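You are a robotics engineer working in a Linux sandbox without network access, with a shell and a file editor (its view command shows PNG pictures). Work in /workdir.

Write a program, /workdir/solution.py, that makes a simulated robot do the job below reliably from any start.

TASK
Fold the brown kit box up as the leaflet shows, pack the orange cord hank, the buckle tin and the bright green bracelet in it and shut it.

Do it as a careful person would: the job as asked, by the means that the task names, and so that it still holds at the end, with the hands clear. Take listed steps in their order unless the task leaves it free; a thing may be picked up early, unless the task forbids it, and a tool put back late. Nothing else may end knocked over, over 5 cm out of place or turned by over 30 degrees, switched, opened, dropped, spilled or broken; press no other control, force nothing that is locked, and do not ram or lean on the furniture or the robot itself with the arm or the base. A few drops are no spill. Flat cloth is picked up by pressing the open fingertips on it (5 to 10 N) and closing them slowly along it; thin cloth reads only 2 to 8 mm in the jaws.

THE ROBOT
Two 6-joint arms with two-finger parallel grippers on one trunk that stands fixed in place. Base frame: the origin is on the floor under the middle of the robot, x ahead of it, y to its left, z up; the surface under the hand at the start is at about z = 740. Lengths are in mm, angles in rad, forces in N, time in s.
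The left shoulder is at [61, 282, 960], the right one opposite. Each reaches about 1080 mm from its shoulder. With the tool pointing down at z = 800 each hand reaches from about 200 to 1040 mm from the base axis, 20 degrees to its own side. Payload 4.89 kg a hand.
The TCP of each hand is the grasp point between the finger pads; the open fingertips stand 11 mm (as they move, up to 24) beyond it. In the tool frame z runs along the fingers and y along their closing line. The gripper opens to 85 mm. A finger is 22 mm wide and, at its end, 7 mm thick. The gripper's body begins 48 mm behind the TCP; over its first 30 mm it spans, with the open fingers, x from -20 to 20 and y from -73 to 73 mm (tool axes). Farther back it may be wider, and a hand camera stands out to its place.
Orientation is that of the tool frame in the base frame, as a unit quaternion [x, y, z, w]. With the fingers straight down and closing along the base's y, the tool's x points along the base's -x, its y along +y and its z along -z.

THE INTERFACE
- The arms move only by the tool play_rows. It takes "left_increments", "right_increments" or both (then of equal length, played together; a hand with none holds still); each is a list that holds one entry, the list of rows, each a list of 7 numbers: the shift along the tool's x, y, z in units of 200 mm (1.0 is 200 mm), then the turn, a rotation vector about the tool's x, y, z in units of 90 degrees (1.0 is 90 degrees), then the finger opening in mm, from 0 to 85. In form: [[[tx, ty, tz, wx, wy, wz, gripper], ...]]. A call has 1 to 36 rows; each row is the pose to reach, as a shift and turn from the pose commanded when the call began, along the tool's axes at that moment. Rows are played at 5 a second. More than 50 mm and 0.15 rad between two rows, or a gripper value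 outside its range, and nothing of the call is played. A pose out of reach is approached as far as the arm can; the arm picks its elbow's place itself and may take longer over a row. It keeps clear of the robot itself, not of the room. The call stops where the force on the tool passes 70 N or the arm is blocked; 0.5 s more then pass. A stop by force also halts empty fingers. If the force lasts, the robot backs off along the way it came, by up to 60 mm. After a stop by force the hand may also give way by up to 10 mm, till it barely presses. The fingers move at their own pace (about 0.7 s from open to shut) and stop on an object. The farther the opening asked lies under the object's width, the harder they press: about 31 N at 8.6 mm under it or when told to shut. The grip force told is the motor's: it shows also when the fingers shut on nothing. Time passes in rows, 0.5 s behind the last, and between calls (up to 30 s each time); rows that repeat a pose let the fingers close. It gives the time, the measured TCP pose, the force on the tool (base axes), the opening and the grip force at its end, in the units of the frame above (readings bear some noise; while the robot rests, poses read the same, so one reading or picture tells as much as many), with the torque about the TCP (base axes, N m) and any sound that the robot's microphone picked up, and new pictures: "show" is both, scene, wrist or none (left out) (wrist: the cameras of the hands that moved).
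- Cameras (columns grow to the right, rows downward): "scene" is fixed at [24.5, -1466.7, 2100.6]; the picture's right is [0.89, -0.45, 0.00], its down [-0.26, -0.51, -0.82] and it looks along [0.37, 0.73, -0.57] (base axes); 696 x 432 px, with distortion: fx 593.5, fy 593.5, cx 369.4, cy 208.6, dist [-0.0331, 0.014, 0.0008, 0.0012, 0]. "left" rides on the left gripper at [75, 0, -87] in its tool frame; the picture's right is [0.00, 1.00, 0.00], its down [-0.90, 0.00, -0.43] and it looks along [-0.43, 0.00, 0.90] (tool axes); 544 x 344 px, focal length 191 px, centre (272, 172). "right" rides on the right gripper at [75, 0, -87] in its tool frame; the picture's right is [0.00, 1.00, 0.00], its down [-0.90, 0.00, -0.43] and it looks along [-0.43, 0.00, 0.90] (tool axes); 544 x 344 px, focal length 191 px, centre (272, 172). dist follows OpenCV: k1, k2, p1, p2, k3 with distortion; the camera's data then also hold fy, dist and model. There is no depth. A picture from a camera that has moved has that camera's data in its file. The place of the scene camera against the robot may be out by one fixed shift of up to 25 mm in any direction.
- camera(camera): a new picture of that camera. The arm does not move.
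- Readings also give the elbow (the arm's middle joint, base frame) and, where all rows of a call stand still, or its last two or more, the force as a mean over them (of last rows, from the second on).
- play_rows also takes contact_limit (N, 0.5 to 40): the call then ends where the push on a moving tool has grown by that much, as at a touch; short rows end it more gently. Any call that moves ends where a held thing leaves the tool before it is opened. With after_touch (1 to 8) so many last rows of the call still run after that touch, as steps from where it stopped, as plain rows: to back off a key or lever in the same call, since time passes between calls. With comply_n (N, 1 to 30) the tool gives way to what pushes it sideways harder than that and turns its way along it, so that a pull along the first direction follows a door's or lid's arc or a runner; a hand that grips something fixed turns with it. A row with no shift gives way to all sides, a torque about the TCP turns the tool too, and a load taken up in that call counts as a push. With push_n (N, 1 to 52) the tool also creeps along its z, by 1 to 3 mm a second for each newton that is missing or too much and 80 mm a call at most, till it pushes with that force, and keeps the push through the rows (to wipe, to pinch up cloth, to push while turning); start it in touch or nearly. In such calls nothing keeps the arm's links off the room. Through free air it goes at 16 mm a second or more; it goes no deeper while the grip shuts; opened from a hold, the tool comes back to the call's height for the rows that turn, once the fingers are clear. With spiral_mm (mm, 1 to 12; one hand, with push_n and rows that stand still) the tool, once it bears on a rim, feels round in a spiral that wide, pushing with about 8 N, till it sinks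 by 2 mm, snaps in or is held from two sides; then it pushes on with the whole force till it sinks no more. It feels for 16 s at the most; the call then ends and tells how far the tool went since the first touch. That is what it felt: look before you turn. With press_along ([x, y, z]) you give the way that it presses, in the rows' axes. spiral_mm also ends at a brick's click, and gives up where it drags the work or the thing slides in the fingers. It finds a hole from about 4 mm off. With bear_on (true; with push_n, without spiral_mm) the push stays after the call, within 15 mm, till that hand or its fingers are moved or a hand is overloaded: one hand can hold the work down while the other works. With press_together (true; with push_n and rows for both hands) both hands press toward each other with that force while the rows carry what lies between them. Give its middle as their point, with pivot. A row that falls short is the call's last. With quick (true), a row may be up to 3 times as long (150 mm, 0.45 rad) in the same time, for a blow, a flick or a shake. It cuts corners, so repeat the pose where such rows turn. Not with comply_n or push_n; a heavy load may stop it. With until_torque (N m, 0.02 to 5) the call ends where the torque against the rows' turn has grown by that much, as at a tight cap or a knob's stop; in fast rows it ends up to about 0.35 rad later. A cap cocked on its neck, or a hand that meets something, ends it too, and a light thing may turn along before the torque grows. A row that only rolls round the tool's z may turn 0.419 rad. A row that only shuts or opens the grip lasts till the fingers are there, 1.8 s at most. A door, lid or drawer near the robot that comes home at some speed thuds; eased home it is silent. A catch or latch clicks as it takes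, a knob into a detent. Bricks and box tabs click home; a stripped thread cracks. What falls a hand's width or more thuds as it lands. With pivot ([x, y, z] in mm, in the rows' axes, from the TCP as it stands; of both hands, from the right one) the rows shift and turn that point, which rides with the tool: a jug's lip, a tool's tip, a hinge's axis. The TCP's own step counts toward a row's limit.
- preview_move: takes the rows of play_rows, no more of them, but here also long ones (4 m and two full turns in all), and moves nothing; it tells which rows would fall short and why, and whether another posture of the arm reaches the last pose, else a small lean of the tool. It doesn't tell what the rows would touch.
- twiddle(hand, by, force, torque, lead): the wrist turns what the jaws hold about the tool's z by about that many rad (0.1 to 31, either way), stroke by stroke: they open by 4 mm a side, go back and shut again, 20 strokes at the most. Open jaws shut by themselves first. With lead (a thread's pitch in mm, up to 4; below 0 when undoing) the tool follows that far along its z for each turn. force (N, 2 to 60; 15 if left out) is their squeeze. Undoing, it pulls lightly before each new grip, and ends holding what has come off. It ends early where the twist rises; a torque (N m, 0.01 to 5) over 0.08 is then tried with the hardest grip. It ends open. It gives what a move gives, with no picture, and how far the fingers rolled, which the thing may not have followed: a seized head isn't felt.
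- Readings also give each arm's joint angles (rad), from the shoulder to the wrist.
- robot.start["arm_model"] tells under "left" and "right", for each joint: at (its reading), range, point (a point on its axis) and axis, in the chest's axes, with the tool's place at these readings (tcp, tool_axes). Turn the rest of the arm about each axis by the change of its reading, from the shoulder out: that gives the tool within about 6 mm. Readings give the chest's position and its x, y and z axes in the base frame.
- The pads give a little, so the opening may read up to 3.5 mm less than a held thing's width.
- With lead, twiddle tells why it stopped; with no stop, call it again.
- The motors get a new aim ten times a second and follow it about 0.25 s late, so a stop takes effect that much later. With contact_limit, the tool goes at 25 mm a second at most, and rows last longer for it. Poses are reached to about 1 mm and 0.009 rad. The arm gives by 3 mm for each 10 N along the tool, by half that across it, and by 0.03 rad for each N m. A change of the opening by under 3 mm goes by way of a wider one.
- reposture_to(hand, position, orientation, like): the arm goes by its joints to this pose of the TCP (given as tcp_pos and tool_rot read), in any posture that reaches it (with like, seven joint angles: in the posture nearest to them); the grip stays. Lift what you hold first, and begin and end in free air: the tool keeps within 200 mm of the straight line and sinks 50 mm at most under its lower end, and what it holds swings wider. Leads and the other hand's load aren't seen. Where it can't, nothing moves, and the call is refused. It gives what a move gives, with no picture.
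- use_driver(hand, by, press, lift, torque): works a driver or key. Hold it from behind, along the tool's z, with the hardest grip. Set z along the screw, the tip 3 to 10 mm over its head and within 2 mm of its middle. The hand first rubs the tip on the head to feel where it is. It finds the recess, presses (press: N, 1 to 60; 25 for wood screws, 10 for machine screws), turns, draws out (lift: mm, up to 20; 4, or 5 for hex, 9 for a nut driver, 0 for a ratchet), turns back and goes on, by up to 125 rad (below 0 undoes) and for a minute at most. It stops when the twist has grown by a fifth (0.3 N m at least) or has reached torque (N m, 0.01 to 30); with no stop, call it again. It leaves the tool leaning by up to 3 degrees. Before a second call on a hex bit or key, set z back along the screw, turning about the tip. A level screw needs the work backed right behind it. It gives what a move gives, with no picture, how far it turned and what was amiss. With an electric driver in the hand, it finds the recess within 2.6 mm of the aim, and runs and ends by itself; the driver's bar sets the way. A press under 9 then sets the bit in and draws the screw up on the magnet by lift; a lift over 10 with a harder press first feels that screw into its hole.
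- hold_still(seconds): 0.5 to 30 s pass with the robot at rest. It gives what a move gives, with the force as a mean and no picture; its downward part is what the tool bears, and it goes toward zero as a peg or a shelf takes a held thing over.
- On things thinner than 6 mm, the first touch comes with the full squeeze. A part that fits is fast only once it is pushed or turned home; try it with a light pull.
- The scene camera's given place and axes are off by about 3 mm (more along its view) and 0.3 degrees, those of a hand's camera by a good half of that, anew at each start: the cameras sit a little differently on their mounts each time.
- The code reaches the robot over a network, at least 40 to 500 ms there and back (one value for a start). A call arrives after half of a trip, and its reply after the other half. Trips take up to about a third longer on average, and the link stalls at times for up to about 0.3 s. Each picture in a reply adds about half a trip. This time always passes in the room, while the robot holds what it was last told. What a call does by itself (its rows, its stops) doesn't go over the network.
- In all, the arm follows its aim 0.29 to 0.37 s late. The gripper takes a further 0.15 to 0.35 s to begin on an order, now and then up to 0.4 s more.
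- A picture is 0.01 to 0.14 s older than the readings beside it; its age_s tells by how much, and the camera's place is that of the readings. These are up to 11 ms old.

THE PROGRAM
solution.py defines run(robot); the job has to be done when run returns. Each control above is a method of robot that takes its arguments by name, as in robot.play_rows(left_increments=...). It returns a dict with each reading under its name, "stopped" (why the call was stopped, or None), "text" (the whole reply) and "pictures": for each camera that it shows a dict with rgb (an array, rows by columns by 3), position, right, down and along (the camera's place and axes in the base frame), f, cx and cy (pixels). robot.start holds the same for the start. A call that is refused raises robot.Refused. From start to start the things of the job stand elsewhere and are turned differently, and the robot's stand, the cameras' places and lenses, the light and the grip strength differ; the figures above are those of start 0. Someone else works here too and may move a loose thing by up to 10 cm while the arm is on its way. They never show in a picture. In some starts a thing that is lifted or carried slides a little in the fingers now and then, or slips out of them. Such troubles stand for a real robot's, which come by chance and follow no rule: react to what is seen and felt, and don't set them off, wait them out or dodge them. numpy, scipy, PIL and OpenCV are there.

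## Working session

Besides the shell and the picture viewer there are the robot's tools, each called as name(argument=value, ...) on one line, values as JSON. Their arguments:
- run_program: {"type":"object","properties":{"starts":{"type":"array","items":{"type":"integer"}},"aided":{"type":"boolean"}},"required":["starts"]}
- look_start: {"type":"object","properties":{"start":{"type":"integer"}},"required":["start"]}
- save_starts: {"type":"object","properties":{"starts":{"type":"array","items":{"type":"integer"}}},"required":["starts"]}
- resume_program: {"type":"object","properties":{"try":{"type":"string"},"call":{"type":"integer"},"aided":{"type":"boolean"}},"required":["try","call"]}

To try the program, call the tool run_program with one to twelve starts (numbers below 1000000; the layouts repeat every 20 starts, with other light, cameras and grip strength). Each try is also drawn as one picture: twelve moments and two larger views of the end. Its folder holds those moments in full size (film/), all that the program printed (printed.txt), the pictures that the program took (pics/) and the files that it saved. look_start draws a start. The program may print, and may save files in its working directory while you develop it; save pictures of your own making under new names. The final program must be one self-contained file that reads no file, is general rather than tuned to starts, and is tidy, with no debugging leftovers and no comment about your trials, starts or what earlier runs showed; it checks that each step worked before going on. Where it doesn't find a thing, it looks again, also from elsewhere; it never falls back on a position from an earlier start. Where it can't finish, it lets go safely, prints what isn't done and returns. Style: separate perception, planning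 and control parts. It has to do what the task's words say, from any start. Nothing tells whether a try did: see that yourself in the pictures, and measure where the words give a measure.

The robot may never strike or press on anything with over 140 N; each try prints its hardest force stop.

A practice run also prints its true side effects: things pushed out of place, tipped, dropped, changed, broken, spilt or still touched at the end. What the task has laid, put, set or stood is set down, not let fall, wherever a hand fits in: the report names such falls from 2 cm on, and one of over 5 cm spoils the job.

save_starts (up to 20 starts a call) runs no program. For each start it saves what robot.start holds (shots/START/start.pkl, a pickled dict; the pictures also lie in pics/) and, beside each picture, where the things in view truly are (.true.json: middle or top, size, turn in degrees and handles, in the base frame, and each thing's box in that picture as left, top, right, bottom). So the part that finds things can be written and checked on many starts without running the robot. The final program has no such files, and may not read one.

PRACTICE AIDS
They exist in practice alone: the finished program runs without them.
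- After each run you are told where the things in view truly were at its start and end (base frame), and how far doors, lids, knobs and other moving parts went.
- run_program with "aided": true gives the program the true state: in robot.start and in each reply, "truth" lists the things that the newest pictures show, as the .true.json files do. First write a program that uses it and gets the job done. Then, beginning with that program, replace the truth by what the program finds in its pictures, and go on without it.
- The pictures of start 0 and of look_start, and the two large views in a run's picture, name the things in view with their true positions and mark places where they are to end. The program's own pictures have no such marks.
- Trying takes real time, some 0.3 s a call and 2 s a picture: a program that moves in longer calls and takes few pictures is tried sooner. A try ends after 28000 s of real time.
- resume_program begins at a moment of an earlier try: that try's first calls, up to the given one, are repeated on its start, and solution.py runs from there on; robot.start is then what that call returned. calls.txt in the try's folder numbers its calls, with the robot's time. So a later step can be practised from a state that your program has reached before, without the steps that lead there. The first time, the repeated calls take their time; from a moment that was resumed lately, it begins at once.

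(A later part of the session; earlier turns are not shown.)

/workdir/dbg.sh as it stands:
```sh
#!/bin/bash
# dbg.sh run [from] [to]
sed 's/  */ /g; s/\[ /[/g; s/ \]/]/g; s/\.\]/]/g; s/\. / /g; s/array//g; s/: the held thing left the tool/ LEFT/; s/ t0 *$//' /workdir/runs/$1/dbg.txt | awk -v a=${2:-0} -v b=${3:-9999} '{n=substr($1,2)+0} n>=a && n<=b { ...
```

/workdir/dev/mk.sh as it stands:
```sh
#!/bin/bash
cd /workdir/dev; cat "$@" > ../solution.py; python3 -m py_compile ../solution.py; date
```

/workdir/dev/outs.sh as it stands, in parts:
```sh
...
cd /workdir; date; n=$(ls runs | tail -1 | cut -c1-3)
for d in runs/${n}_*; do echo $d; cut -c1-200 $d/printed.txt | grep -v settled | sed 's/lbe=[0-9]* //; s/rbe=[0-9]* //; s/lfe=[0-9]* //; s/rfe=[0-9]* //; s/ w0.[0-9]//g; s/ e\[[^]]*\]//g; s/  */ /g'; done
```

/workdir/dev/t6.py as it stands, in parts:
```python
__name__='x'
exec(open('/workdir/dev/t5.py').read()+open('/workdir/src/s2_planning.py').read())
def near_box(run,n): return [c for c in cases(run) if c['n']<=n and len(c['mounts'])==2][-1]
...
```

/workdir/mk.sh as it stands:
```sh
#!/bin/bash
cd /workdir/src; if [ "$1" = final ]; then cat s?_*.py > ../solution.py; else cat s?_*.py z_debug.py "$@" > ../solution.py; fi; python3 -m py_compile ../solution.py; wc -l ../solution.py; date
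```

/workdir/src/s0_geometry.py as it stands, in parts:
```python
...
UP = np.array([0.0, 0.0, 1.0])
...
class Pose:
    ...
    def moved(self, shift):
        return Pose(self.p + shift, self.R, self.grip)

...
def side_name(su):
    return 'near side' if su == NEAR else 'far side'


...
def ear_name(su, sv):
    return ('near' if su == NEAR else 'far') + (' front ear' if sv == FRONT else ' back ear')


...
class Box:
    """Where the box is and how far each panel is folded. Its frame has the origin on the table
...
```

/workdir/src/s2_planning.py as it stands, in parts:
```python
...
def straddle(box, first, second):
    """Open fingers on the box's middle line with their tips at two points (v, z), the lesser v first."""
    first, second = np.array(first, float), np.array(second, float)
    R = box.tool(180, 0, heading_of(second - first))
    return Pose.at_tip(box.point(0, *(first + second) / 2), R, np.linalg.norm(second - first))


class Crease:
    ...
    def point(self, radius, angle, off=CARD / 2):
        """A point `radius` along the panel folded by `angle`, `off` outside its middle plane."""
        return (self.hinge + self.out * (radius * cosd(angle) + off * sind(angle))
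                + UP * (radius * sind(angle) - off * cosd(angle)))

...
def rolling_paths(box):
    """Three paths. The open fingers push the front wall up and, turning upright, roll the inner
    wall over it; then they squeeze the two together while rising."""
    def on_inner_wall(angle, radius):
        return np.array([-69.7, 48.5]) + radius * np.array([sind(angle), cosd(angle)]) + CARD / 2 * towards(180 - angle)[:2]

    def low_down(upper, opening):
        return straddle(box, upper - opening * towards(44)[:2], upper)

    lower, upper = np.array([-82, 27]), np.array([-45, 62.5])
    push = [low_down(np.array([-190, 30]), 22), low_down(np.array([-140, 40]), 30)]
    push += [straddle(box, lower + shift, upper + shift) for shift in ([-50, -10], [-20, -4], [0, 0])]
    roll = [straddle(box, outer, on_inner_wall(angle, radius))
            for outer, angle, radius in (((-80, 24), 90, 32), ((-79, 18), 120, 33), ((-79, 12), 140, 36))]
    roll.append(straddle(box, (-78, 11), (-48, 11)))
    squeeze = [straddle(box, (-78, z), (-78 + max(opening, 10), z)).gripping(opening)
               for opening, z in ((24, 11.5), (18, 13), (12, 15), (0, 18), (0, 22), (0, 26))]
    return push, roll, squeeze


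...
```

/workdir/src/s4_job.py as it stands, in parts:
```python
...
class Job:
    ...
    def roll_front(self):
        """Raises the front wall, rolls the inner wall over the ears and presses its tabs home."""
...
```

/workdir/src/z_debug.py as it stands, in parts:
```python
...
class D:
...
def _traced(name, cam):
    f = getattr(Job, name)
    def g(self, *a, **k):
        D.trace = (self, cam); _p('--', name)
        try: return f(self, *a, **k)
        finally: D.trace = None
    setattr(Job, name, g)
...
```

```bash
cd /workdir && grep -c LEFT <(./dbg.sh 038_start18 0 136); python3 - <<'E'
p='src/s2_planning.py'; s=open(p).read()
old=s[s.index("    lower, upper = np.array([-82, 27])"):s.index("    squeeze = [straddle(box, (-78, z)")]
new='''    lower, upper = np.array([-79, 29]), np.array([-48, 61])
    push = [low_down(np.array([-190, 30]), 22), low_down(np.array([-140, 40]), 30)]
    push += [straddle(box, lower + shift, upper + shift) for shift in ([-48, -9], [-18, -3], [0, 0])]
    roll = [straddle(box, outer, on_inner_wall(angle, radius))
            for outer, angle, radius in (((-77, 29), 90, 27), ((-77, 26), 120, 28), ((-77.5, 20), 140, 30))]
    roll.append(straddle(box, (-78, 13), (-51, 13)))
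'''
s=s.replace(old,new); s=s.replace("((24, 11.5), (18, 13), (12, 15), (0, 18), (0, 22), (0, 26))","((22, 13), (17, 13), (12, 15), (0, 18), (0, 22), (0, 26))")
open(p,'w').write(s)
E
cat > src/x_roll.py <<'E'

_traced('roll_front', 'back_hand')
OFF = -2.5
def _run(robot):
    j = Job(robot); robot.camera(camera='left'); robot.camera(camera='right'); t = D.T['box']; j.table_z = 739.7
    f = {side_name(s): 90 for s in (-1, 1)} | {ear_name(s, e): 92 for s in (-1, 1) for e in (-1, 1)}
    b = Box([*t['centre'][:2], 739.7], t['yaw'] + 90, f); j.box = Box(b.point(0, OFF), b.heading, f); j.holding = b.back_hand
    j.arms.aim[b.back_hand] = j.arms.aim[b.back_hand].moved(-UP * 20)
    j.roll_front()
E
./mk.sh x_roll.py
```

```text
3
1663 ../solution.py
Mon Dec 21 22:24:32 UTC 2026
```

resume_program(try="038_start18", call=136, aided=true)

```text
start 18: the program ran to its end; ended at 410 s after 36 calls; force stops 1, the hardest at 76 N; side effects: kit box is still touched; picture: runs/039_start18/film.png
truly, at the start (base frame, mm): brown kit box middle [819.0, 33.0, 741.0], turned 9.0 degrees; orange cord hank middle [995.0, 408.0, 750.0], turned 167.0 degrees; brown kit box inside top [819.0, 35.0, 743.0], turned 9.0 degrees; buckle tin middle [715.0, -321.0, 749.0], turned 101.0 degrees; bright green bracelet middle [1020.0, -161.0, 749.0], turned 126.0 degrees; brown kit box left front ear middle [726.0, -84.0, 741.0], turned to -0.0 degrees (shut 90.0, open 0.0); brown kit box left lid wing middle [691.0, 215.0, 741.0], turned to 0.0 degrees (shut 90.0, open 0.0); brown kit box inner wall middle [842.0, -119.0, 741.0], turned to 0.0 degrees (shut 90.0, open 0.0); brown kit box wall top middle [838.0, -92.0, 741.0], turned to -0.0 degrees (shut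 90.0, open 0.0); brown kit box left back ear middle [696.0, 116.0, 741.0], turned to 0.0 degrees (shut 90.0, open 0.0); brown kit box left side middle [710.0, 17.0, 741.0], turned to 0.0 degrees (shut 90.0, open 0.0); brown kit box front wall middle [834.0, -66.0, 741.0], turned to -0.0 degrees (shut 90.0, open 0.0); brown kit box lid flap middle [777.0, 316.0, 741.0], turned to 0.0 degrees (shut 90.0, open 0.0); brown kit box lid middle [790.0, 226.0, 741.0], turned to 0.0 degrees (shut 90.0, open 0.0); brown kit box back wall middle [804.0, 132.0, 741.0], turned to -0.0 degrees (shut 90.0, open 0.0); brown kit box right front ear middle [943.0, -52.0, 741.0], turned to -0.0 degrees (shut 90.0, open 0.0)
truly, at the end (base frame, mm): brown kit box middle [680.0, -4.0, 741.0], turned 0.0 degrees; orange cord hank middle [995.0, 408.0, 750.0], turned 167.0 degrees; brown kit box inside top [680.0, -2.0, 743.0], turned 0.0 degrees; buckle tin middle [758.0, -319.0, 749.0], turned 100.0 degrees; bright green bracelet middle [1020.0, -161.0, 749.0], turned 126.0 degrees; brown kit box back wall middle [681.0, 97.0, 741.0], turned to 0.3 degrees (shut 90.0, open 0.0); brown kit box right back ear middle [740.0, 66.0, 764.0], turned to 97.4 degrees (shut 90.0, open 0.0); brown kit box inner wall middle [680.0, -88.0, 799.0], turned to 33.8 degrees (shut 90.0, open 0.0); brown kit box left back ear middle [613.0, 88.0, 765.0], turned to 45.3 degrees (shut 90.0, open 0.0); brown kit box left side middle [594.0, -3.0, 765.0], turned to 90.6 degrees (shut 90.0, open 0.0); brown kit box wall top middle [680.0, -108.0, 782.0], turned to 57.7 degrees (shut 90.0, open 0.0); brown kit box right side middle [766.0, -4.0, 765.0], turned to 91.3 degrees (shut 90.0, open 0.0); brown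 kit box front wall middle [680.0, -95.0, 760.0], turned to 52.0 degrees (shut 90.0, open 0.0); brown kit box left front ear middle [623.0, -77.0, 765.0], turned to 89.2 degrees (shut 90.0, open 0.0); brown kit box lid middle [681.0, 192.0, 742.0], turned to -0.3 degrees (shut 90.0, open 0.0); brown kit box left lid wing middle [581.0, 195.0, 742.0], turned to 0.2 degrees (shut 90.0, open 0.0)
truly, parts that move: brown kit box left front ear turns from 90 (shut) to 0 (open) degrees: -0 at the start, -54.8 to 162.9 on the way, 89.2 at the end; brown kit box left lid wing turns from 90 (shut) to 0 (open) degrees: 0 at the start, 0 to 0.3 on the way, 0.2 at the end; brown kit box inner wall turns from 90 (shut) to 0 (open) degrees: 0 at the start, 0 to 59.8 on the way, 33.8 at the end; brown kit box wall top turns from 90 (shut) to 0 (open) degrees: -0 at the start, -0 to 99 on the way, 57.7 at the end; brown kit box left back ear turns from 90 (shut) to 0 (open) degrees: 0 at the start, -54.7 to 88.2 on the way, 45.3 at the end; brown kit box left side turns from 90 (shut) to 0 (open) degrees: 0 at the start, -0.8 to 153.5 on the way, 90.6 at the end; brown kit box front wall turns from 90 (shut) to 0 (open) degrees: -0 at the start, -0 to 90.7 on the way, 52 at the end; brown kit box lid flap turns from 90 (shut) to 0 (open) degrees: 0 at the start, 0 to 0.3 on the way, 0.3 at the end
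```

```bash
cd /workdir; ./dbg.sh 039_start18 | sed 's/ w0.[0-9]//g; s/bw=[0-9-]* //; s/lid=[0-9-]* //' | cut -c1-170
```

```text
#3  -- roll_front
#5  B[32.3 8.8] f[1.3 48.5] F*[-193.7 10.7] f[-0.2 -0.3] | fw=0 iw=-0 wt=1 box[0 2.5]
#7  B[32.3 8.8] f[1.2 47.2] F*[-184.3 0.1] f[-12.4 6.3] | fw=0 iw=-0 wt=1 box[0 2.5]
#9  B[32.5 8.8] f[1.5 47.6] F*[-183.5 7] f[-11.6 0.4] | fw=3 iw=2 wt=2 box[0 2.5]
#11  B[32.5 8.8] f[1.5 47.5] F*[-88.9 79.2] f[-1.7 2.4] | fw=52 iw=12 wt=61 box[0 2.5]
#13  B[32.5 8.8] f[2.6 47.8] F*[-194.7 79.8] f[-0.4 -0.3] | fw=26 iw=1 wt=32 box[0 2.5]
#15  B[32.5 8.8] f[2.5 47.9] F*[-197.2 22.2] f[-0.4 -0.3] w22.1 | fw=26 iw=1 wt=32 box[0 2.5]
#17  B[32.4 8.8] f[2.6 47.5] F*[-63.7 46] f[-3.4 3] w46.7 | fw=91 iw=4 wt=52 box[0 2.5]
#19  B[32.4 8.8] f[2.2 45.6] F*[-61.3 26.7] f[2.4 27.7] w38.3 | fw=90 iw=57 wt=99 box[0 2.5]
#21  B[32.3 8.8] f[1.8 45.2] F*[-62.6 26.2] f[7.8 24.3] w38.1 | fw=89 iw=60 wt=98 box[0 2.5]
#23  B[32.2 8.8] f[2.1 46.1] F*[-62.6 26.1] f[12.2 19.9] w38.1 | fw=89 iw=60 wt=98 box[0 2.5]
#25  B[31.9 8.8] f[-0.3 46.6] F*[-62.8 26.2] f[19.8 18.8] w38.1 | fw=89 iw=60 wt=98 box[0 1.5]
#27  B[31.6 8.5] f[-1 46.3] F*[-62.9 26] f[19.6 14.2] w38.1 | fw=89 iw=60 wt=98 box[0 1.5]
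#29  B[31.1 8.6] f[-1 46.8] F*[-64.3 29.7] f[16.1 13.3] w35.2 | fw=89 iw=60 wt=98 box[0 0.5]
#31  B[30.7 8.8] f[-3.3 46] F*[-66.3 34.5] f[11.2 18] w29.9 | fw=89 iw=60 wt=98 box[0 0.5]
#33  B[30.7 8.7] f[-1.6 47] F*[-68.8 38.3] f[-6.5 3.8] w16.1 | fw=91 iw=47 wt=96 box[0 0.5]
#35  B[30.8 8.7] f[-1.5 47.1] F*[-68.2 39.2] f[0.5 2] w29.9 | fw=84 iw=41 wt=83 box[0 0.5]
#36  B[30.8 8.7] f[-1.1 47.3] F*[-70.5 106.2] f[-0.9 -0.3] w29.5
#36  end fw=52 iw=34 lbe=45 lfe=89 ls=91 rbe=97 rfe=90 rs=91 wt=58 cpu 1
```

```bash
cd /workdir && wc -l src/*.py && cat mk.sh && cat src/s0_geometry.py
```

```text
  193 src/s0_geometry.py
  328 src/s1_perception.py
  348 src/s2_planning.py
  134 src/s3_control.py
  566 src/s4_job.py
    9 src/x_roll.py
    2 src/x_trace.py
   85 src/z_debug.py
 1665 total
#!/bin/bash
cd /workdir/src; if [ "$1" = final ]; then cat s?_*.py > ../solution.py; else cat s?_*.py z_debug.py "$@" > ../solution.py; fi; python3 -m py_compile ../solution.py; wc -l ../solution.py; date
"""Folds the kit box, packs the hank, the tin and the bracelet in it and shuts it.

The parts, in order: geometry, perception, planning, control, and the job's steps.
Lengths are in mm, angles in degrees, forces in N.
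"""
import itertools
import re
from collections import namedtuple

import cv2
import numpy as np
from scipy.spatial.transform import Rotation as Rot


class Setback(Exception):
    """A step that did not work and could not be put right."""


# ======================================================================================
# Geometry: the hands, the box and the things
# ======================================================================================

HANDS = ('left', 'right')
SIDE = {'left': 1, 'right': -1}
OTHER = {'left': 'right', 'right': 'left'}
UP = np.array([0.0, 0.0, 1.0])
TIP = 24.0              # shut fingertips beyond the TCP
HALF_X = 11.0           # half the width of a finger
HALF_Y = 7.0            # half the thickness of the shut fingertips
CAMERA = np.array([75.0, 0.0, -87.0])
CARD = 3.0              # thickness of the card
RIM = 50.0              # height of the rolled front wall
NEAR, FAR = -1, 1
FRONT, BACK = -1, 1

Kind = namedtuple('Kind', 'length width height')
KINDS = {'bracelet': Kind(70.0, 64.0, 18.0), 'tin': Kind(50.0, 50.0, 19.0), 'hank': Kind(104.0, 29.0, 20.0)}
Thing = namedtuple('Thing', 'name centre heading')      # centre: on what it lies on; heading: of its length
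Panel = namedtuple('Panel', 'parent hinge out outline')


def cosd(a):
    return np.cos(np.radians(a))


def sind(a):
    return np.sin(np.radians(a))


def wrap(a, period=360.0):
    return (a + period / 2) % period - period / 2


def towards(heading):
    return np.array([cosd(heading), sind(heading), 0.0])


def heading_of(way):
    return np.degrees(np.arctan2(way[1], way[0]))


def rotation(axis, angle):
    """The matrix that turns about a unit axis."""
    x, y, z = axis
    cross = np.array([[0, -z, y], [z, 0, -x], [-y, x, 0]])
    return np.eye(3) + sind(angle) * cross + (1 - cosd(angle)) * cross @ cross


def tool_axes(heading, lean=0.0, sway=0.0):
    """A tool pointing down with its camera toward `heading`; its top leans toward the
    camera by `lean` and to the camera's left by `sway`."""
    ahead, left = towards(heading), towards(heading + 90)
    upright = np.column_stack([ahead, -left, -UP])
    return Rot.from_rotvec(np.radians(lean * left - sway * ahead)).as_matrix() @ upright


def tip_reach(opening):
    """How far the fingertips stand beyond the TCP: they draw back on their links as they open."""
    link, shut = 57.15, -5.4
    sine = sind(shut) + opening / 2 / link
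    return TIP - link * (cosd(shut) - np.sqrt(1 - sine * sine))


class Pose:
    """A TCP position and tool axes in the base frame, with a finger opening."""

    def __init__(self, p, R, grip=0.0):
        self.p, self.R, self.grip = np.array(p, float), R, float(grip)

    @staticmethod
    def at_tip(tip, R, grip=0.0):
        """The pose that has the middle between the fingertips at `tip`."""
        return Pose(tip - tip_reach(grip) * R[:, 2], R, grip)

    @property
    def tip(self):
        return self.p + TIP * self.R[:, 2]

    def moved(self, shift):
        return Pose(self.p + shift, self.R, self.grip)

    def gripping(self, grip):
        return Pose(self.p, self.R, grip)


def side_name(su):
    return 'near side' if su == NEAR else 'far side'


def wing_name(su):
    return 'near wing' if su == NEAR else 'far wing'


def ear_name(su, sv):
    return ('near' if su == NEAR else 'far') + (' front ear' if sv == FRONT else ' back ear')


def blank_panels():
    """The flat blank in the box's frame, parents first: each panel's crease (a point on it and
    the heading in which the panel leaves it) and its outline."""
    def whole(*half):
        return [*half, *[(-u, v) for u, v in reversed(half)]]

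    panels = {
        'base': Panel(None, (0, 0), 0, whole((86.5, -76.5), (86.5, 76.5))),
        'front wall': Panel('base', (0, -76.5), 270, whole((87.5, -76.5), (87.5, -123.5))),
        'wall top': Panel('front wall', (0, -123.5), 270, whole((87.5, -123.5), (87.5, -130.3))),
        'inner wall': Panel('wall top', (0, -130.3), 270, whole(
            (83.5, -130.3), (81, -175), (63, -175), (63, -178), (32, -178), (32, -175))),
        'back wall': Panel('base', (0, 76.5), 90, whole((86, 76.5), (86, 123.7))),
        'lid': Panel('back wall', (0, 123.7), 90, whole((82, 123.7), (82, 266.6))),
        'flap': Panel('lid', (0, 266.6), 90, whole((77.5, 266.6), (66, 306))),
    }
    for su in (NEAR, FAR):
        def sided(*outline):
            return [(su * u, v) for u, v in outline]

        out = 90 - 90 * su
        panels[side_name(su)] = Panel('base', (su * 86.5, 0), out, sided(
            (86.5, -73.3), (133.5, -73.3), (133.5, 73.3), (86.5, 73.3)))
        panels[ear_name(su, FRONT)] = Panel(side_name(su), (su * 110, -73.3), 270, sided(
            (89.5, -73.3), (131.5, -73.3), (131.5, -113), (121, -132.5), (89.5, -132.5)))
        panels[ear_name(su, BACK)] = Panel(side_name(su), (su * 110, 73.3), 90, sided(
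            (89.5, 73.3), (131.5, 73.3), (131.5, 109), (121, 127.5), (89.5, 127.5)))
        panels[wing_name(su)] = Panel('lid', (su * 82, 200), out, sided(
            (82, 131), (93.7, 133.3), (105, 145), (113.7, 158), (120.7, 172), (121, 246), (82, 261)))
    return panels


PANELS = blank_panels()


class Box:
    """Where the box is and how far each panel is folded. Its frame has the origin on the table
    under the middle of the base, u away from the robot, v from the front wall to the lid, z up."""

    def __init__(self, origin, heading, folds=None):
        self.origin, self.heading = np.array(origin, float), wrap(heading)
        self.folds = {name: 0.0 for name in PANELS} | (folds or {})
        self.flip = 1 if self.heading > 0 else -1
        self.axes = np.column_stack([towards(heading - 90 * self.flip), towards(heading), UP])
        self.front_hand, self.back_hand = HANDS[::-self.flip]

    def folded(self, folds):
        return Box(self.origin, self.heading, self.folds | folds)

    def point(self, u, v, z=0.0):
        return self.origin + self.axes @ [u, v, z]

    def way(self, u, v, z=0.0):
        return self.axes @ [u, v, z]

    def local(self, p):
        return (np.asarray(p) - self.origin) @ self.axes

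    def tool(self, heading, lean=0.0, sway=0.0):
        return tool_axes(heading_of(self.axes @ towards(heading)), lean, sway * self.flip)

    def frames(self):
        """For each panel, the turn and shift that take its flat middle plane to the base frame."""
        frames = {}
        for name, panel in PANELS.items():
            R, shift = frames[panel.parent] if panel.parent else (self.axes, self.point(0, 0, CARD / 2))
            turn, hinge = rotation(towards(panel.out - 90), self.folds[name]), np.array([*panel.hinge, 0.0])
            frames[name] = R @ turn, shift + R @ (hinge - turn @ hinge)
        return frames

    def faces(self):
        """The outlines of both faces of every panel."""
        return [np.array(PANELS[name].outline) @ R[:, :2].T + shift + z * R[:, 2]
                for name, (R, shift) in self.frames().items() for z in (-CARD / 2, CARD / 2)]
```

```bash
cd /workdir && cat src/s2_planning.py
```

```text
# ======================================================================================
# Planning: where to work, how to grasp, and the fingers' paths
# ======================================================================================

GIVE = 0.45             # how far the arm yields, mm per N
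GRIP_HEIGHT = 4.5       # of the fingertips over what a gripped thing lies on
PLACES = {'bracelet': (35.0, -10.0), 'tin': (-42.0, -10.0), 'hank': (0.0, 46.0)}      # in the box, in packing order
WORK_AREAS = ((175, -190, 315), (40, -330, 350))    # half width, least and greatest v that the hands need
BLANK_AREA = (140, -185, 312)
LID_SPAN = 70.0         # the opening with which the fingers straddle the lid and the back wall

# A panel that is folded on its own: where along its crease it is caught and where pressed over,
# how far over (card springs back), at what radius, and the angles between which it should then rest.
Fold = namedtuple('Fold', 'name caught pressed over radius least rest')
SIDES = [Fold(side_name(su), 30, 40, 152, 36, 80, 90) for su in (NEAR, FAR)]
LID_FOLDS = [*(Fold(wing_name(su), 205, 220, 160, 30, 85, 94) for su in (NEAR, FAR)),
             Fold('flap', 0, 0, 105, 30, 45, 60)]
# The back wall, the lid and the flap, as they may be found while the box is being shut.
FLAP_IN, FLAP_OUT = [(89, 82, 95), (88, 76, 100)], [(90, 72, 55), (88, 80, 55), (87, 66, 60)]
LID_SHUT, LID_SPRUNG = [(87, 93, 88)], [(51, 52, 65), (45, 21, 57)]
Grasp = namedtuple('Grasp', 'hand pose heading lean sway')


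class Reach:
    """Tells which poses an arm can take without stretching out or meeting the wall that
    stands behind the table's left end."""
    ELBOW, FOREARM_END = 3, 4

    def __init__(self, start, table):
        self.model, self.table = start['arm_model'], table
        self.chest, self.chest_axes = np.array(start['chest position']), np.array(start['chest axes']).T

    def chain(self, hand, angles):
        """The TCP, the tool's axes, and the joints' points and axes at these joint angles."""
        model, R, shift, points, axes = self.model[hand], self.chest_axes, self.chest, [], []
        for point, axis, at, angle in zip(model['point'], model['axis'], model['at'], angles):
            points.append(R @ point + shift)
            axes.append(R @ axis)
            turn = rotation(axes[-1], np.degrees(angle - at))
            R, shift = turn @ R, turn @ (shift - points[-1]) + points[-1]
        return R @ model['tcp'] + shift, R @ np.transpose(model['tool_axes']), np.array(points), np.array(axes)

    def allows(self, hand, pose):
        angles, limits = np.array(self.model[hand]['at']), np.array(self.model[hand]['range'])
        limits[self.ELBOW, 0], limits[-1] = 0.3, (-np.inf, np.inf)
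        worst = np.inf
        for _ in range(60):
            p, R, points, axes = self.chain(hand, angles)
            error = np.concatenate([(pose.p - p) / 300, Rot.from_matrix(pose.R @ R.T).as_rotvec()])
            size = np.linalg.norm(error)
            if size < 2e-3:
                return abs(wrap(np.degrees(angles[-1]))) < 160 and points[self.FOREARM_END, 1] < self.table.left_end - 30
            if size > 0.99 * worst:
                break
            worst, slopes = size, np.vstack([np.cross(axes, p - points).T / 300, axes.T])
            step = slopes.T @ np.linalg.solve(slopes @ slopes.T + 1e-3 * np.eye(6), error)
            angles = np.clip(angles + step * min(1, 0.4 / np.abs(step).max()), *limits.T)
        return False

    def first(self, hand, poses):
        """The first of these poses that the arm can take, else the last."""
        return next((pose for pose in poses if self.allows(hand, pose)), poses[-1])


def viewpoint(target, height, heading=180.0, lean=0.0, sway=0.0):
    """Shut fingers, with the camera `height` over `target` and seeing it clear of them."""
    R = tool_axes(heading, lean, sway)
    sight = R @ [-sind(8), 0, cosd(8)]
    return Pose(target + sight * height / sight[2] - R @ CAMERA, R)


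def overview(hand, table_z):
    return Pose.at_tip(np.array([600, 230 * SIDE[hand], table_z + 430]), tool_axes(180, 15))


def work_place(table, box):
    """Where both arms reach all round the box: across the robot's front, close to it."""
    origin = [max(678, table.near_edge + 66), min(0, table.left_end - 535), table.z]
    return Box(origin, 90 * box.flip, box.folds)


def slide_steps(box, goal, count=16):
    return [Box(box.origin + (goal.origin - box.origin) * part, box.heading + wrap(goal.heading - box.heading) * part)
            for part in np.linspace(0, 1, count + 1)]


def in_the_way(centre, radius, box, home):
    """Whether a thing here would be met by the hands at work, or by the blank as it slides home."""
    def meets(place, half_width, least, greatest):
        u, v, _ = place.local(centre)
        return np.hypot(max(abs(u) - half_width, 0), max(least - v, v - greatest, 0)) < radius

    return (any(meets(home, *area) for area in WORK_AREAS)
            or any(meets(place, *BLANK_AREA) for place in slide_steps(box, home, 6)))


def obstacles(table, box, things):
    """Points that the gripper has to keep clear of."""
    points = [edge_points(box)[0][0], *(table.clutter + UP * z for z in (10, 50, 90))]
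    for thing in things:
        kind = KINDS[thing.name]
        points.append([thing.centre + UP * kind.height + towards(thing.heading) * kind.length / 2 * cosd(a)
                       + towards(thing.heading + 90) * kind.width / 2 * sind(a) for a in range(0, 360, 20)])
    return np.vstack(points)


def intrusion(pose, points):
    """How deep the deepest of these points lies in the gripper or its camera; below 0 if none does."""
    x, y, z = ((points - pose.p) @ pose.R).T
    depth = tip_reach(pose.grip) - z
    half_x = np.interp(depth, [44, 45, 87, 88], [HALF_X, 20, 20, 40])
    half_y = np.minimum(pose.grip / 2 + np.interp(depth, [0, 37, 50, 87], [HALF_Y, 14, 32, 62]), 75)
    body = np.min([depth, half_x - np.abs(x), half_y - np.abs(y)], axis=0)
    camera = np.min([CAMERA[2] + 18 - z, 28 - np.abs(x - CAMERA[0]), 28 - np.abs(y)], axis=0)
    return max(body.max(), camera.max())


def gripping_pose(name, centre, heading, lean, sway, opening):
    """The tool around a thing that lies at `centre`, its fingers as low as they may go."""
    kind, R = KINDS[name], tool_axes(heading, lean, sway)
    low = max(GRIP_HEIGHT, 2 + HALF_X * abs(R[2, 0]) + (opening / 2 + 2) * abs(R[2, 1]))
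    tip = centre + UP * kind.height / 2 + R[:, 2] * (low - kind.height / 2) / R[2, 2]
    return Pose(tip - tip_reach(kind.width) * R[:, 2], R, opening)


def hovering(pose):
    """Drawn back from a grasp and wide open, so that the camera sees the thing whole."""
    return pose.moved(-65 * pose.R[:, 2]).gripping(85)


def plan_grasp(thing, reach, points):
    """The most upright grasp that an arm reaches and that leaves room round the gripper."""
    kind = KINDS[thing.name]
    if thing.name == 'hank':
        headings = [(thing.heading + end + off, abs(off)) for end in (0, 180) for off in (0, -15, 15, -30, 30)]
    else:
        headings = [(heading, 0) for heading in range(0, 360, 15)]
    options = sorted(
        (abs(lean) + 0.5 * max(lean, 0) + 2.5 * abs(sway) + 0.7 * off + 0.02 * abs(wrap(heading - 180)), heading, lean, sway)
        for (heading, off), lean, sway in itertools.product(headings, range(-40, 41, 10), (0, -8, 8, -16, 16)))
    hand = 'left' if thing.centre[1] > 0 else 'right'
    across_it = kind.width if thing.name == 'hank' else kind.length
    for spare, room in ((22, 8), (10, 0), (8, -6)):
        for _, heading, lean, sway in options:
            pose = gripping_pose(thing.name, thing.centre, heading, lean, sway, min(85, across_it + spare))
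            if intrusion(pose, points) < -room and reach.allows(hand, pose) and reach.allows(hand, hovering(pose)):
                return Grasp(hand, pose, heading, lean, sway)
    raise Setback(f'the {thing.name} lies where no hand can take it')


def parking_spot(thing, grasp, reach, table, box, home, others):
    """The nearest free place that is out of the way and from which the thing is taken up upright."""
    radius = KINDS[thing.name].length / 2
    spots = [np.array([x, y * SIDE[grasp.hand], table.z]) for x in range(640, 980, 20) for y in range(120, 520, 20)]
    for gap, spot in itertools.product((45, 20), sorted(spots, key=lambda spot: np.linalg.norm(spot - thing.centre))):
        clear = (table.margin(spot) > radius + gap and not in_the_way(spot, radius + gap / 3, box, home)
                 and np.all(np.linalg.norm(table.clutter - spot, axis=1) > radius + gap + 20)
                 and all(np.linalg.norm(other.centre - spot) > radius + gap + KINDS[other.name].length / 2 for other in others))
        if clear and all(reach.allows(grasp.hand, hovering(gripping_pose(thing.name, spot + shift, *turn, 0)))
                         for shift, turn in ((0, grasp[2:]), ([15, 15, 0], (180, 0, 0)))):
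            return spot
    raise Setback(f'there is no free place for the {thing.name}')


def carry_route(box, start, end):
    """Points for a carried thing's underside: low over the table, round the raised lid on its far
    side, and over the walls."""
    over, low, outside = RIM + 8, 30.0, 200.0
    (u0, v0, _), (u1, v1, _) = box.local(start), box.local(end)
    lifted = box.point(u0, v0, over if abs(u0) < 160 and -140 < v0 < 240 else low)
    if v0 < -140:
        return [lifted, box.point(u1, -140, low), box.point(u1, -140, over), box.point(u1, v1, over)]
    if abs(u0) < 90 and abs(v0) < 75:
        return [lifted, box.point(u1, v1, over)]
    height = lifted[2] - box.origin[2]
    round_lid = [box.point(outside, v0, height), box.point(outside, 65, height)] if v0 > 65 else []
    return [lifted, *round_lid, box.point(155, 0, height), box.point(155, 0, over), box.point(u1, v1, over)]


def lies_packed(box, thing):
    """Whether the thing lies within the walls and clear of where the wings and the flap come down."""
    kind, (u, v, _), turn = KINDS[thing.name], box.local(thing.centre), thing.heading - box.heading
    half_u = np.hypot(kind.length * sind(turn), kind.width * cosd(turn)) / 2
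    half_v = np.hypot(kind.length * cosd(turn), kind.width * sind(turn)) / 2
    return abs(u) + half_u < 77 and -53 < v - half_v and v + half_v < 77


def pressing(pose, force):
    return pose.moved(-UP * GIVE * force)


def holder(box, hand, v, z=CARD, lean=35.0, sway=0.0):
    """Shut fingers that lean away from the other hand, their lower edge on the box's middle line."""
    toward = 1 if hand == box.front_hand else -1
    R = box.tool(90 * toward, -lean, sway * toward)
    return Pose.at_tip(box.point(0, v, z) + HALF_X * R[:, 0] + UP * HALF_Y * abs(R[2, 1]), R)


def pusher(box, v, z, lean):
    """The front hand's shut fingers, their leading edge at (v, z)."""
    R = box.tool(90, -lean)
    return Pose.at_tip(box.point(0, v, z) - HALF_X * R[:, 0], R)


def straddle(box, first, second):
    """Open fingers on the box's middle line with their tips at two points (v, z), the lesser v first."""
    first, second = np.array(first, float), np.array(second, float)
    R = box.tool(180, 0, heading_of(second - first))
    return Pose.at_tip(box.point(0, *(first + second) / 2), R, np.linalg.norm(second - first))


class Crease:
    """A crease whose panel lay flat, worked at one place `along` it; `length` is the card beyond it."""

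    def __init__(self, box, name, along=0.0, length=None):
        panel = PANELS[name]
        self.box, self.heading, self.out = box, panel.out, box.axes @ towards(panel.out)
        self.hinge = box.point(*((panel.hinge[0], along) if panel.hinge[0] else panel.hinge), CARD / 2)
        self.length = length or np.max((np.array(panel.outline) - panel.hinge) @ towards(panel.out)[:2])

    def point(self, radius, angle, off=CARD / 2):
        """A point `radius` along the panel folded by `angle`, `off` outside its middle plane."""
        return (self.hinge + self.out * (radius * cosd(angle) + off * sind(angle))
                + UP * (radius * sind(angle) - off * cosd(angle)))

    def finger(self, contact, lean=0.0):
        """Shut fingers, camera outward, with their leading edge at `contact`."""
        R = self.box.tool(self.heading, lean)
        return Pose.at_tip(contact + HALF_X * R[:, 0], R)

    def lifting(self, bite, below, angles):
        """The fingers, pushed `bite` into the cut edge, take it round the crease."""
        return [self.finger(self.point(self.length - bite, angle) - UP * below) for angle in angles]

    def pushing_over(self, start, over, radius):
        """The fingers get under a panel that rests at `start` and press it over to `over`."""
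        if start < 45:
            path = [self.finger(self.point(self.length + 8, 0, -3))]
            for angle in np.linspace(start, 72, 5):
                contact = self.point(self.length, angle) - UP * (self.length * sind(72) - 0.62 * radius)
                path.append(self.finger(np.maximum(contact, [-np.inf, -np.inf, self.box.origin[2] + 4])))
        else:
            path = [self.finger(self.point(radius + 6, 30))]
        return path + [self.finger(self.point(np.interp(angle, [90, 130], [0.65 * radius, radius]), angle))
                       for angle in (90, *np.linspace(105, over, 7))]

    def letting_up(self, over, radius):
        path = [self.finger(self.point(radius, angle)) for angle in np.linspace(over, min(over, 110), 4)]
        clear = self.finger(self.point(radius + 5, 45, CARD))
        return path + [clear, clear.moved(UP * 60)]


def ear_sweep(box, su, sv):
    """The shut fingers come from outside and swing an ear in, round its upright crease."""
    outward = 15 if su == FAR else 22
    path = []
    for angle in (-55, *np.linspace(-45, 85, 10)):
        radius, z = np.interp(angle, [-45, 20], [38, 40]), np.interp(angle, [40, 100], [12, 24])
        off = CARD / 2 + HALF_X * abs(sind(angle)) + HALF_Y * abs(cosd(angle))
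        tip = box.point(su * (87 - radius * sind(angle) + off * cosd(angle)),
                        sv * (73.3 + radius * cosd(angle) + off * sind(angle)), z)
        path.append(Pose.at_tip(tip, box.tool(90 * sv, 0, -su * sv * np.interp(angle, [40, 85], [outward, 0]))))
    return path


def ear_pinch(box, su, sv, gap):
    """Two paths: the fingers open astride the side wall, then squeeze the ear toward it to `gap`."""
    def inner_pad(u, v, z, opening):
        return Pose.at_tip(box.point(su * (u + opening / 2), sv * v, z), box.tool(90 * sv), opening)

    astride = [inner_pad(48, 89, 24, opening) for opening in (20, 40, 62, 62, 62)]
    astride += [inner_pad(50, 70, 30, 62), inner_pad(52, 48, 30, 62)]
    squeeze = [inner_pad(np.interp(opening, [gap, 35, 62], [87.5 - gap, 56, 52]), 48, 26, opening)
               for opening in (50, 35, 22, gap)]
    return astride, squeeze


def rolling_paths(box):
    """Three paths. The open fingers push the front wall up and, turning upright, roll the inner
    wall over it; then they squeeze the two together while rising."""
    def on_inner_wall(angle, radius):
        return np.array([-69.7, 48.5]) + radius * np.array([sind(angle), cosd(angle)]) + CARD / 2 * towards(180 - angle)[:2]

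    def low_down(upper, opening):
        return straddle(box, upper - opening * towards(44)[:2], upper)

    lower, upper = np.array([-79, 29]), np.array([-48, 61])
    push = [low_down(np.array([-190, 30]), 22), low_down(np.array([-140, 40]), 30)]
    push += [straddle(box, lower + shift, upper + shift) for shift in ([-48, -9], [-18, -3], [0, 0])]
    roll = [straddle(box, outer, on_inner_wall(angle, radius))
            for outer, angle, radius in (((-77, 29), 90, 27), ((-77, 26), 120, 28), ((-77.5, 20), 140, 30))]
    roll.append(straddle(box, (-78, 13), (-51, 13)))
    squeeze = [straddle(box, (-78, z), (-78 + max(opening, 10), z)).gripping(opening)
               for opening, z in ((22, 13), (17, 13), (12, 15), (0, 18), (0, 22), (0, 26))]
    return push, roll, squeeze


def on_lid(back_wall, lid, radius, off=CARD / 2):
    """The (v, z) of a point `radius` along the lid's outside, at these folds."""
    slope = back_wall + lid
    return ([76.5, CARD / 2] + 47.2 * towards(back_wall)[:2] + radius * towards(slope)[:2] + off * towards(slope - 90)[:2])


def lid_end(box):
    return on_lid(box.folds['back wall'], box.folds['lid'], 142.9, 0)


def flap_pinch(box, back_wall, opening, out=0.0):
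    """The fingers round the standing flap, with the back wall folded this far."""
    R = box.tool(180, 0, back_wall / 2)
    return Pose.at_tip(box.point(0, *on_lid(back_wall, box.folds['lid'], 142.9, 0)) - (13 + out) * R[:, 2], R, opening)


def lid_bending_paths(box):
    """Two paths: from behind, the shut fingers push the back wall upright and bend the lid
    forward; then they let it spring back."""
    crease = Crease(box, 'back wall')
    push = [crease.finger(box.point(0, 280, 200)), crease.finger(box.point(0, 262, 75), 15),
            crease.finger(box.point(0, 232, 70), 32)]
    push += [crease.finger(crease.point(168, angle), np.interp(angle, [55, 88], [35, 15])) for angle in np.linspace(30, 88, 8)]
    push += [crease.finger(box.point(0, *on_lid(90, lid, 115)), 15) for lid in (15, 30, 46)]
    return push, [crease.finger(box.point(0, v, z), 15) for v, z in ((70, 160), (150, 150), (235, 130), (235, 230))]


def lid_approach(box):
    """The open fingers come from behind: the upper one for the lid, the lower for the back wall."""
    return [straddle(box, (v, z), np.array([v, z]) + LID_SPAN * towards(-slant)[:2]) for v, z, slant in (
        (245, 230, 0), (240, 110, 15), (195, 74, 38), (150, 80, 48), (115, 89, 52), (85, 93, 56))]


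def lid_straddle(box, lid, lower=(76.5, 38.0)):
    """One finger keeps the back wall upright while the other bends the lid to this angle."""
    to_hinge = on_lid(90, lid, 0) - lower
    ahead = to_hinge @ towards(90 + lid)[:2]
    return straddle(box, on_lid(90, lid, np.sqrt(ahead ** 2 + LID_SPAN ** 2 - to_hinge @ to_hinge) - ahead), lower)


def lid_states(box, *states):
    return [box.folded(dict(zip(('back wall', 'lid', 'flap'), state))) for state in states]


def flap_sweep(box):
    """From the foot of the front wall, the shut fingers rise before the flap's tip and take it in
    over the rim. They sink with it as it swings, since it would bind if it had to slide on them."""
    return [pusher(box, -86, 44, 25), *(pusher(box, v, z, 15) for v, z in (
        (-98, 58), (-98, 67), (-89, 66), (-78, 60), (-68, 57.5), (-60, 57)))]
```

```bash
cd /workdir && cat src/s3_control.py
```

```text
# ======================================================================================
# Control: moving the arms
# ======================================================================================

class Stopped(Setback):
    """A move that ended early: the tool met something, or lost what it carried."""


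class Arms:
    """Plays paths of absolute poses, and keeps track of what was commanded."""
    ROWS = 36

    def __init__(self, robot):
        self.robot = robot
        self.last = robot.hold_still(seconds=0.5)
        self.aim = {hand: self.measured(hand).gripping(np.clip(self.width(hand), 0, 85)) for hand in HANDS}

    def measured(self, hand):
        return Pose(self.last[hand + '_tcp_pos'], Rot.from_quat(self.last[hand + '_tool_rot']).as_matrix())

    def force(self, hand):
        return np.array(self.last.get(hand + '_mean force') or self.last[hand + '_wrist_force'])

    def width(self, hand):
        return self.last[hand + '_gripper_width']

    def wait(self, seconds):
        self.last = self.robot.hold_still(seconds=seconds)

    def _rows(self, hand, path, step, turn):
        rows, a = [], self.aim[hand]
        for b in path:
            if abs(b.grip - a.grip) < 3:        # so small a change would go by way of a wider opening
                b = b.gripping(a.grip)
            spin = Rot.from_matrix(a.R.T @ b.R).as_rotvec()
            count = max(1, int(np.ceil(max(np.linalg.norm(b.p - a.p) / step, np.linalg.norm(spin) / turn) - 1e-6)))
            rows += [Pose(a.p + (b.p - a.p) * part, a.R @ Rot.from_rotvec(spin * part).as_matrix(), b.grip)
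                     for part in np.linspace(0, 1, count + 1)[1:]]
            a = b
        return rows

    def _send(self, rows, **options):
        for hand, poses in rows.items():
            a = self.aim[hand]
            options[hand + '_increments'] = [[
                [*(a.R.T @ (b.p - a.p) / 200).tolist(),
                 *(Rot.from_matrix(a.R.T @ b.R).as_rotvec() / (np.pi / 2)).tolist(), b.grip] for b in poses]]
        self.last = self.robot.play_rows(**options)
        stopped = self.last['stopped']
        if stopped:
            self.wait(0.8)
        for hand in HANDS:
            aim, now = rows[hand][-1] if hand in rows else self.aim[hand], self.measured(hand)
            fell_short = np.linalg.norm(now.p - aim.p) > 6 + 1.5 * GIVE * np.linalg.norm(self.force(hand))
            self.aim[hand] = now.gripping(aim.grip) if stopped or fell_short else aim
        return stopped

    def play(self, paths, step=40.0, turn=0.14, rest=0, touch=None, carrying=False):
        """Moves each hand in `paths` through its poses, by `step` mm and `turn` rad a row at most,
        and stays for `rest` rows. Returns whether a touch of `touch` N ended it. Card that slips
        past the fingers stops a call too; unless something is being carried, the move goes on."""
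        rows = {hand: self._rows(hand, path, step, turn) for hand, path in paths.items()}
        count = max(map(len, rows.values())) + rest
        rows = {hand: poses + poses[-1:] * (count - len(poses)) for hand, poses in rows.items()}
        idle = {hand: self.aim[hand] for hand in HANDS if hand not in rows}
        options = {'contact_limit': touch} if touch else {}
        for _ in range(count // self.ROWS + 12):
            stopped = self._send({hand: poses[:self.ROWS] for hand, poses in rows.items()}, **options)
            if stopped and (carrying or 'left the tool' not in stopped):
                if idle:
                    self._send({hand: self._rows(hand, [pose, pose], 25.0, 0.14) for hand, pose in idle.items()})
                if touch and 'as was asked' in stopped:
                    return True
                raise Stopped(stopped)
            row = re.search(r'row (\d+)', stopped or '')
            done = max(1, int(row.group(1)) - 1) if row else 1 if stopped else self.ROWS
            rows = {hand: poses[done:] or (poses[-1:] if stopped else []) for hand, poses in rows.items()}
            count = max(map(len, rows.values()))
            if not count:
                return False
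            if stopped:
                rows.update({hand: [pose] * count for hand, pose in idle.items()})
            bridges = {hand: self._rows(hand, poses[:1], 25.0 if hand in idle else min(45.0, 2 * step), 0.14)
                       for hand, poses in rows.items()}
            longest = max(map(len, bridges.values()))
            rows = {hand: bridge + bridge[-1:] * (longest - len(bridge)) + rows[hand][1:] for hand, bridge in bridges.items()}
        raise Stopped('the move was stopped again and again')

    def move(self, hand, *path, **options):
        return self.play({hand: path}, **options)

    def grip(self, hand, opening, rest=4):
        self.move(hand, self.aim[hand].gripping(opening), rest=rest)

    def bear(self, hands, force):
        """Shifts the hands until each presses straight down with this force."""
        for _ in range(2):
            errors = {hand: self.force(hand) - UP * force for hand in hands}
            if max(map(np.linalg.norm, errors.values())) < 3:
                break
            self.play({hand: [self.aim[hand].moved(np.clip(0.85 * GIVE * error, -6, 6))]
                       for hand, error in errors.items()}, step=4, rest=2)

    def press(self, poses, force):
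        """From just above, presses the fingers on what lies at these poses."""
        self.play({hand: [pose.moved(UP * 3), pressing(pose, force)] for hand, pose in poses.items()}, step=4, rest=2)

    @staticmethod
    def _roll(hand, pose):
        """The heading back along the arm (the middle of the wrist's range), and the camera's from it."""
        reach = pose.p[:2] - 150 * pose.R[:2, 2] - [60, 420 * SIDE[hand]]
        back = heading_of(reach) + 180 + SIDE[hand] * np.degrees(np.arcsin(min(1, 130 / np.linalg.norm(reach))))
        upright = Rot.align_vectors([-UP], [pose.R[:, 2]])[0].apply(pose.R[:, 0])
        return back, wrap(heading_of(upright) - back)

    def _route(self, hand, goal, height):
        a = self.aim[hand].moved(UP * max(0.0, height - self.aim[hand].tip[2]))
        b = goal.moved(UP * max(0.0, height - goal.tip[2]))
        (back_a, roll_a), (back_b, roll_b) = self._roll(hand, a), self._roll(hand, b)
        if abs(roll_a - roll_b) < 150:
            return [a, b, goal]
        heading = back_a + wrap(back_b - back_a) / 2 + (roll_a + roll_b) / 2
        return [a, Pose.at_tip((a.tip + b.tip) / 2, tool_axes(heading), goal.grip), b, goal]

    def travel(self, goals, height):
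        """Through free air: up till the fingertips are at `height`, across while turning the way
        that the wrist allows, and down."""
        self.play({hand: self._route(hand, goal, height) for hand, goal in goals.items()})
        missed = {hand: [goal] for hand, goal in goals.items() if np.linalg.norm(self.measured(hand).p - goal.p) > 2.5}
        if missed:
            self.aim.update({hand: self.measured(hand).gripping(goals[hand].grip) for hand in missed})
            self.play(missed)
```

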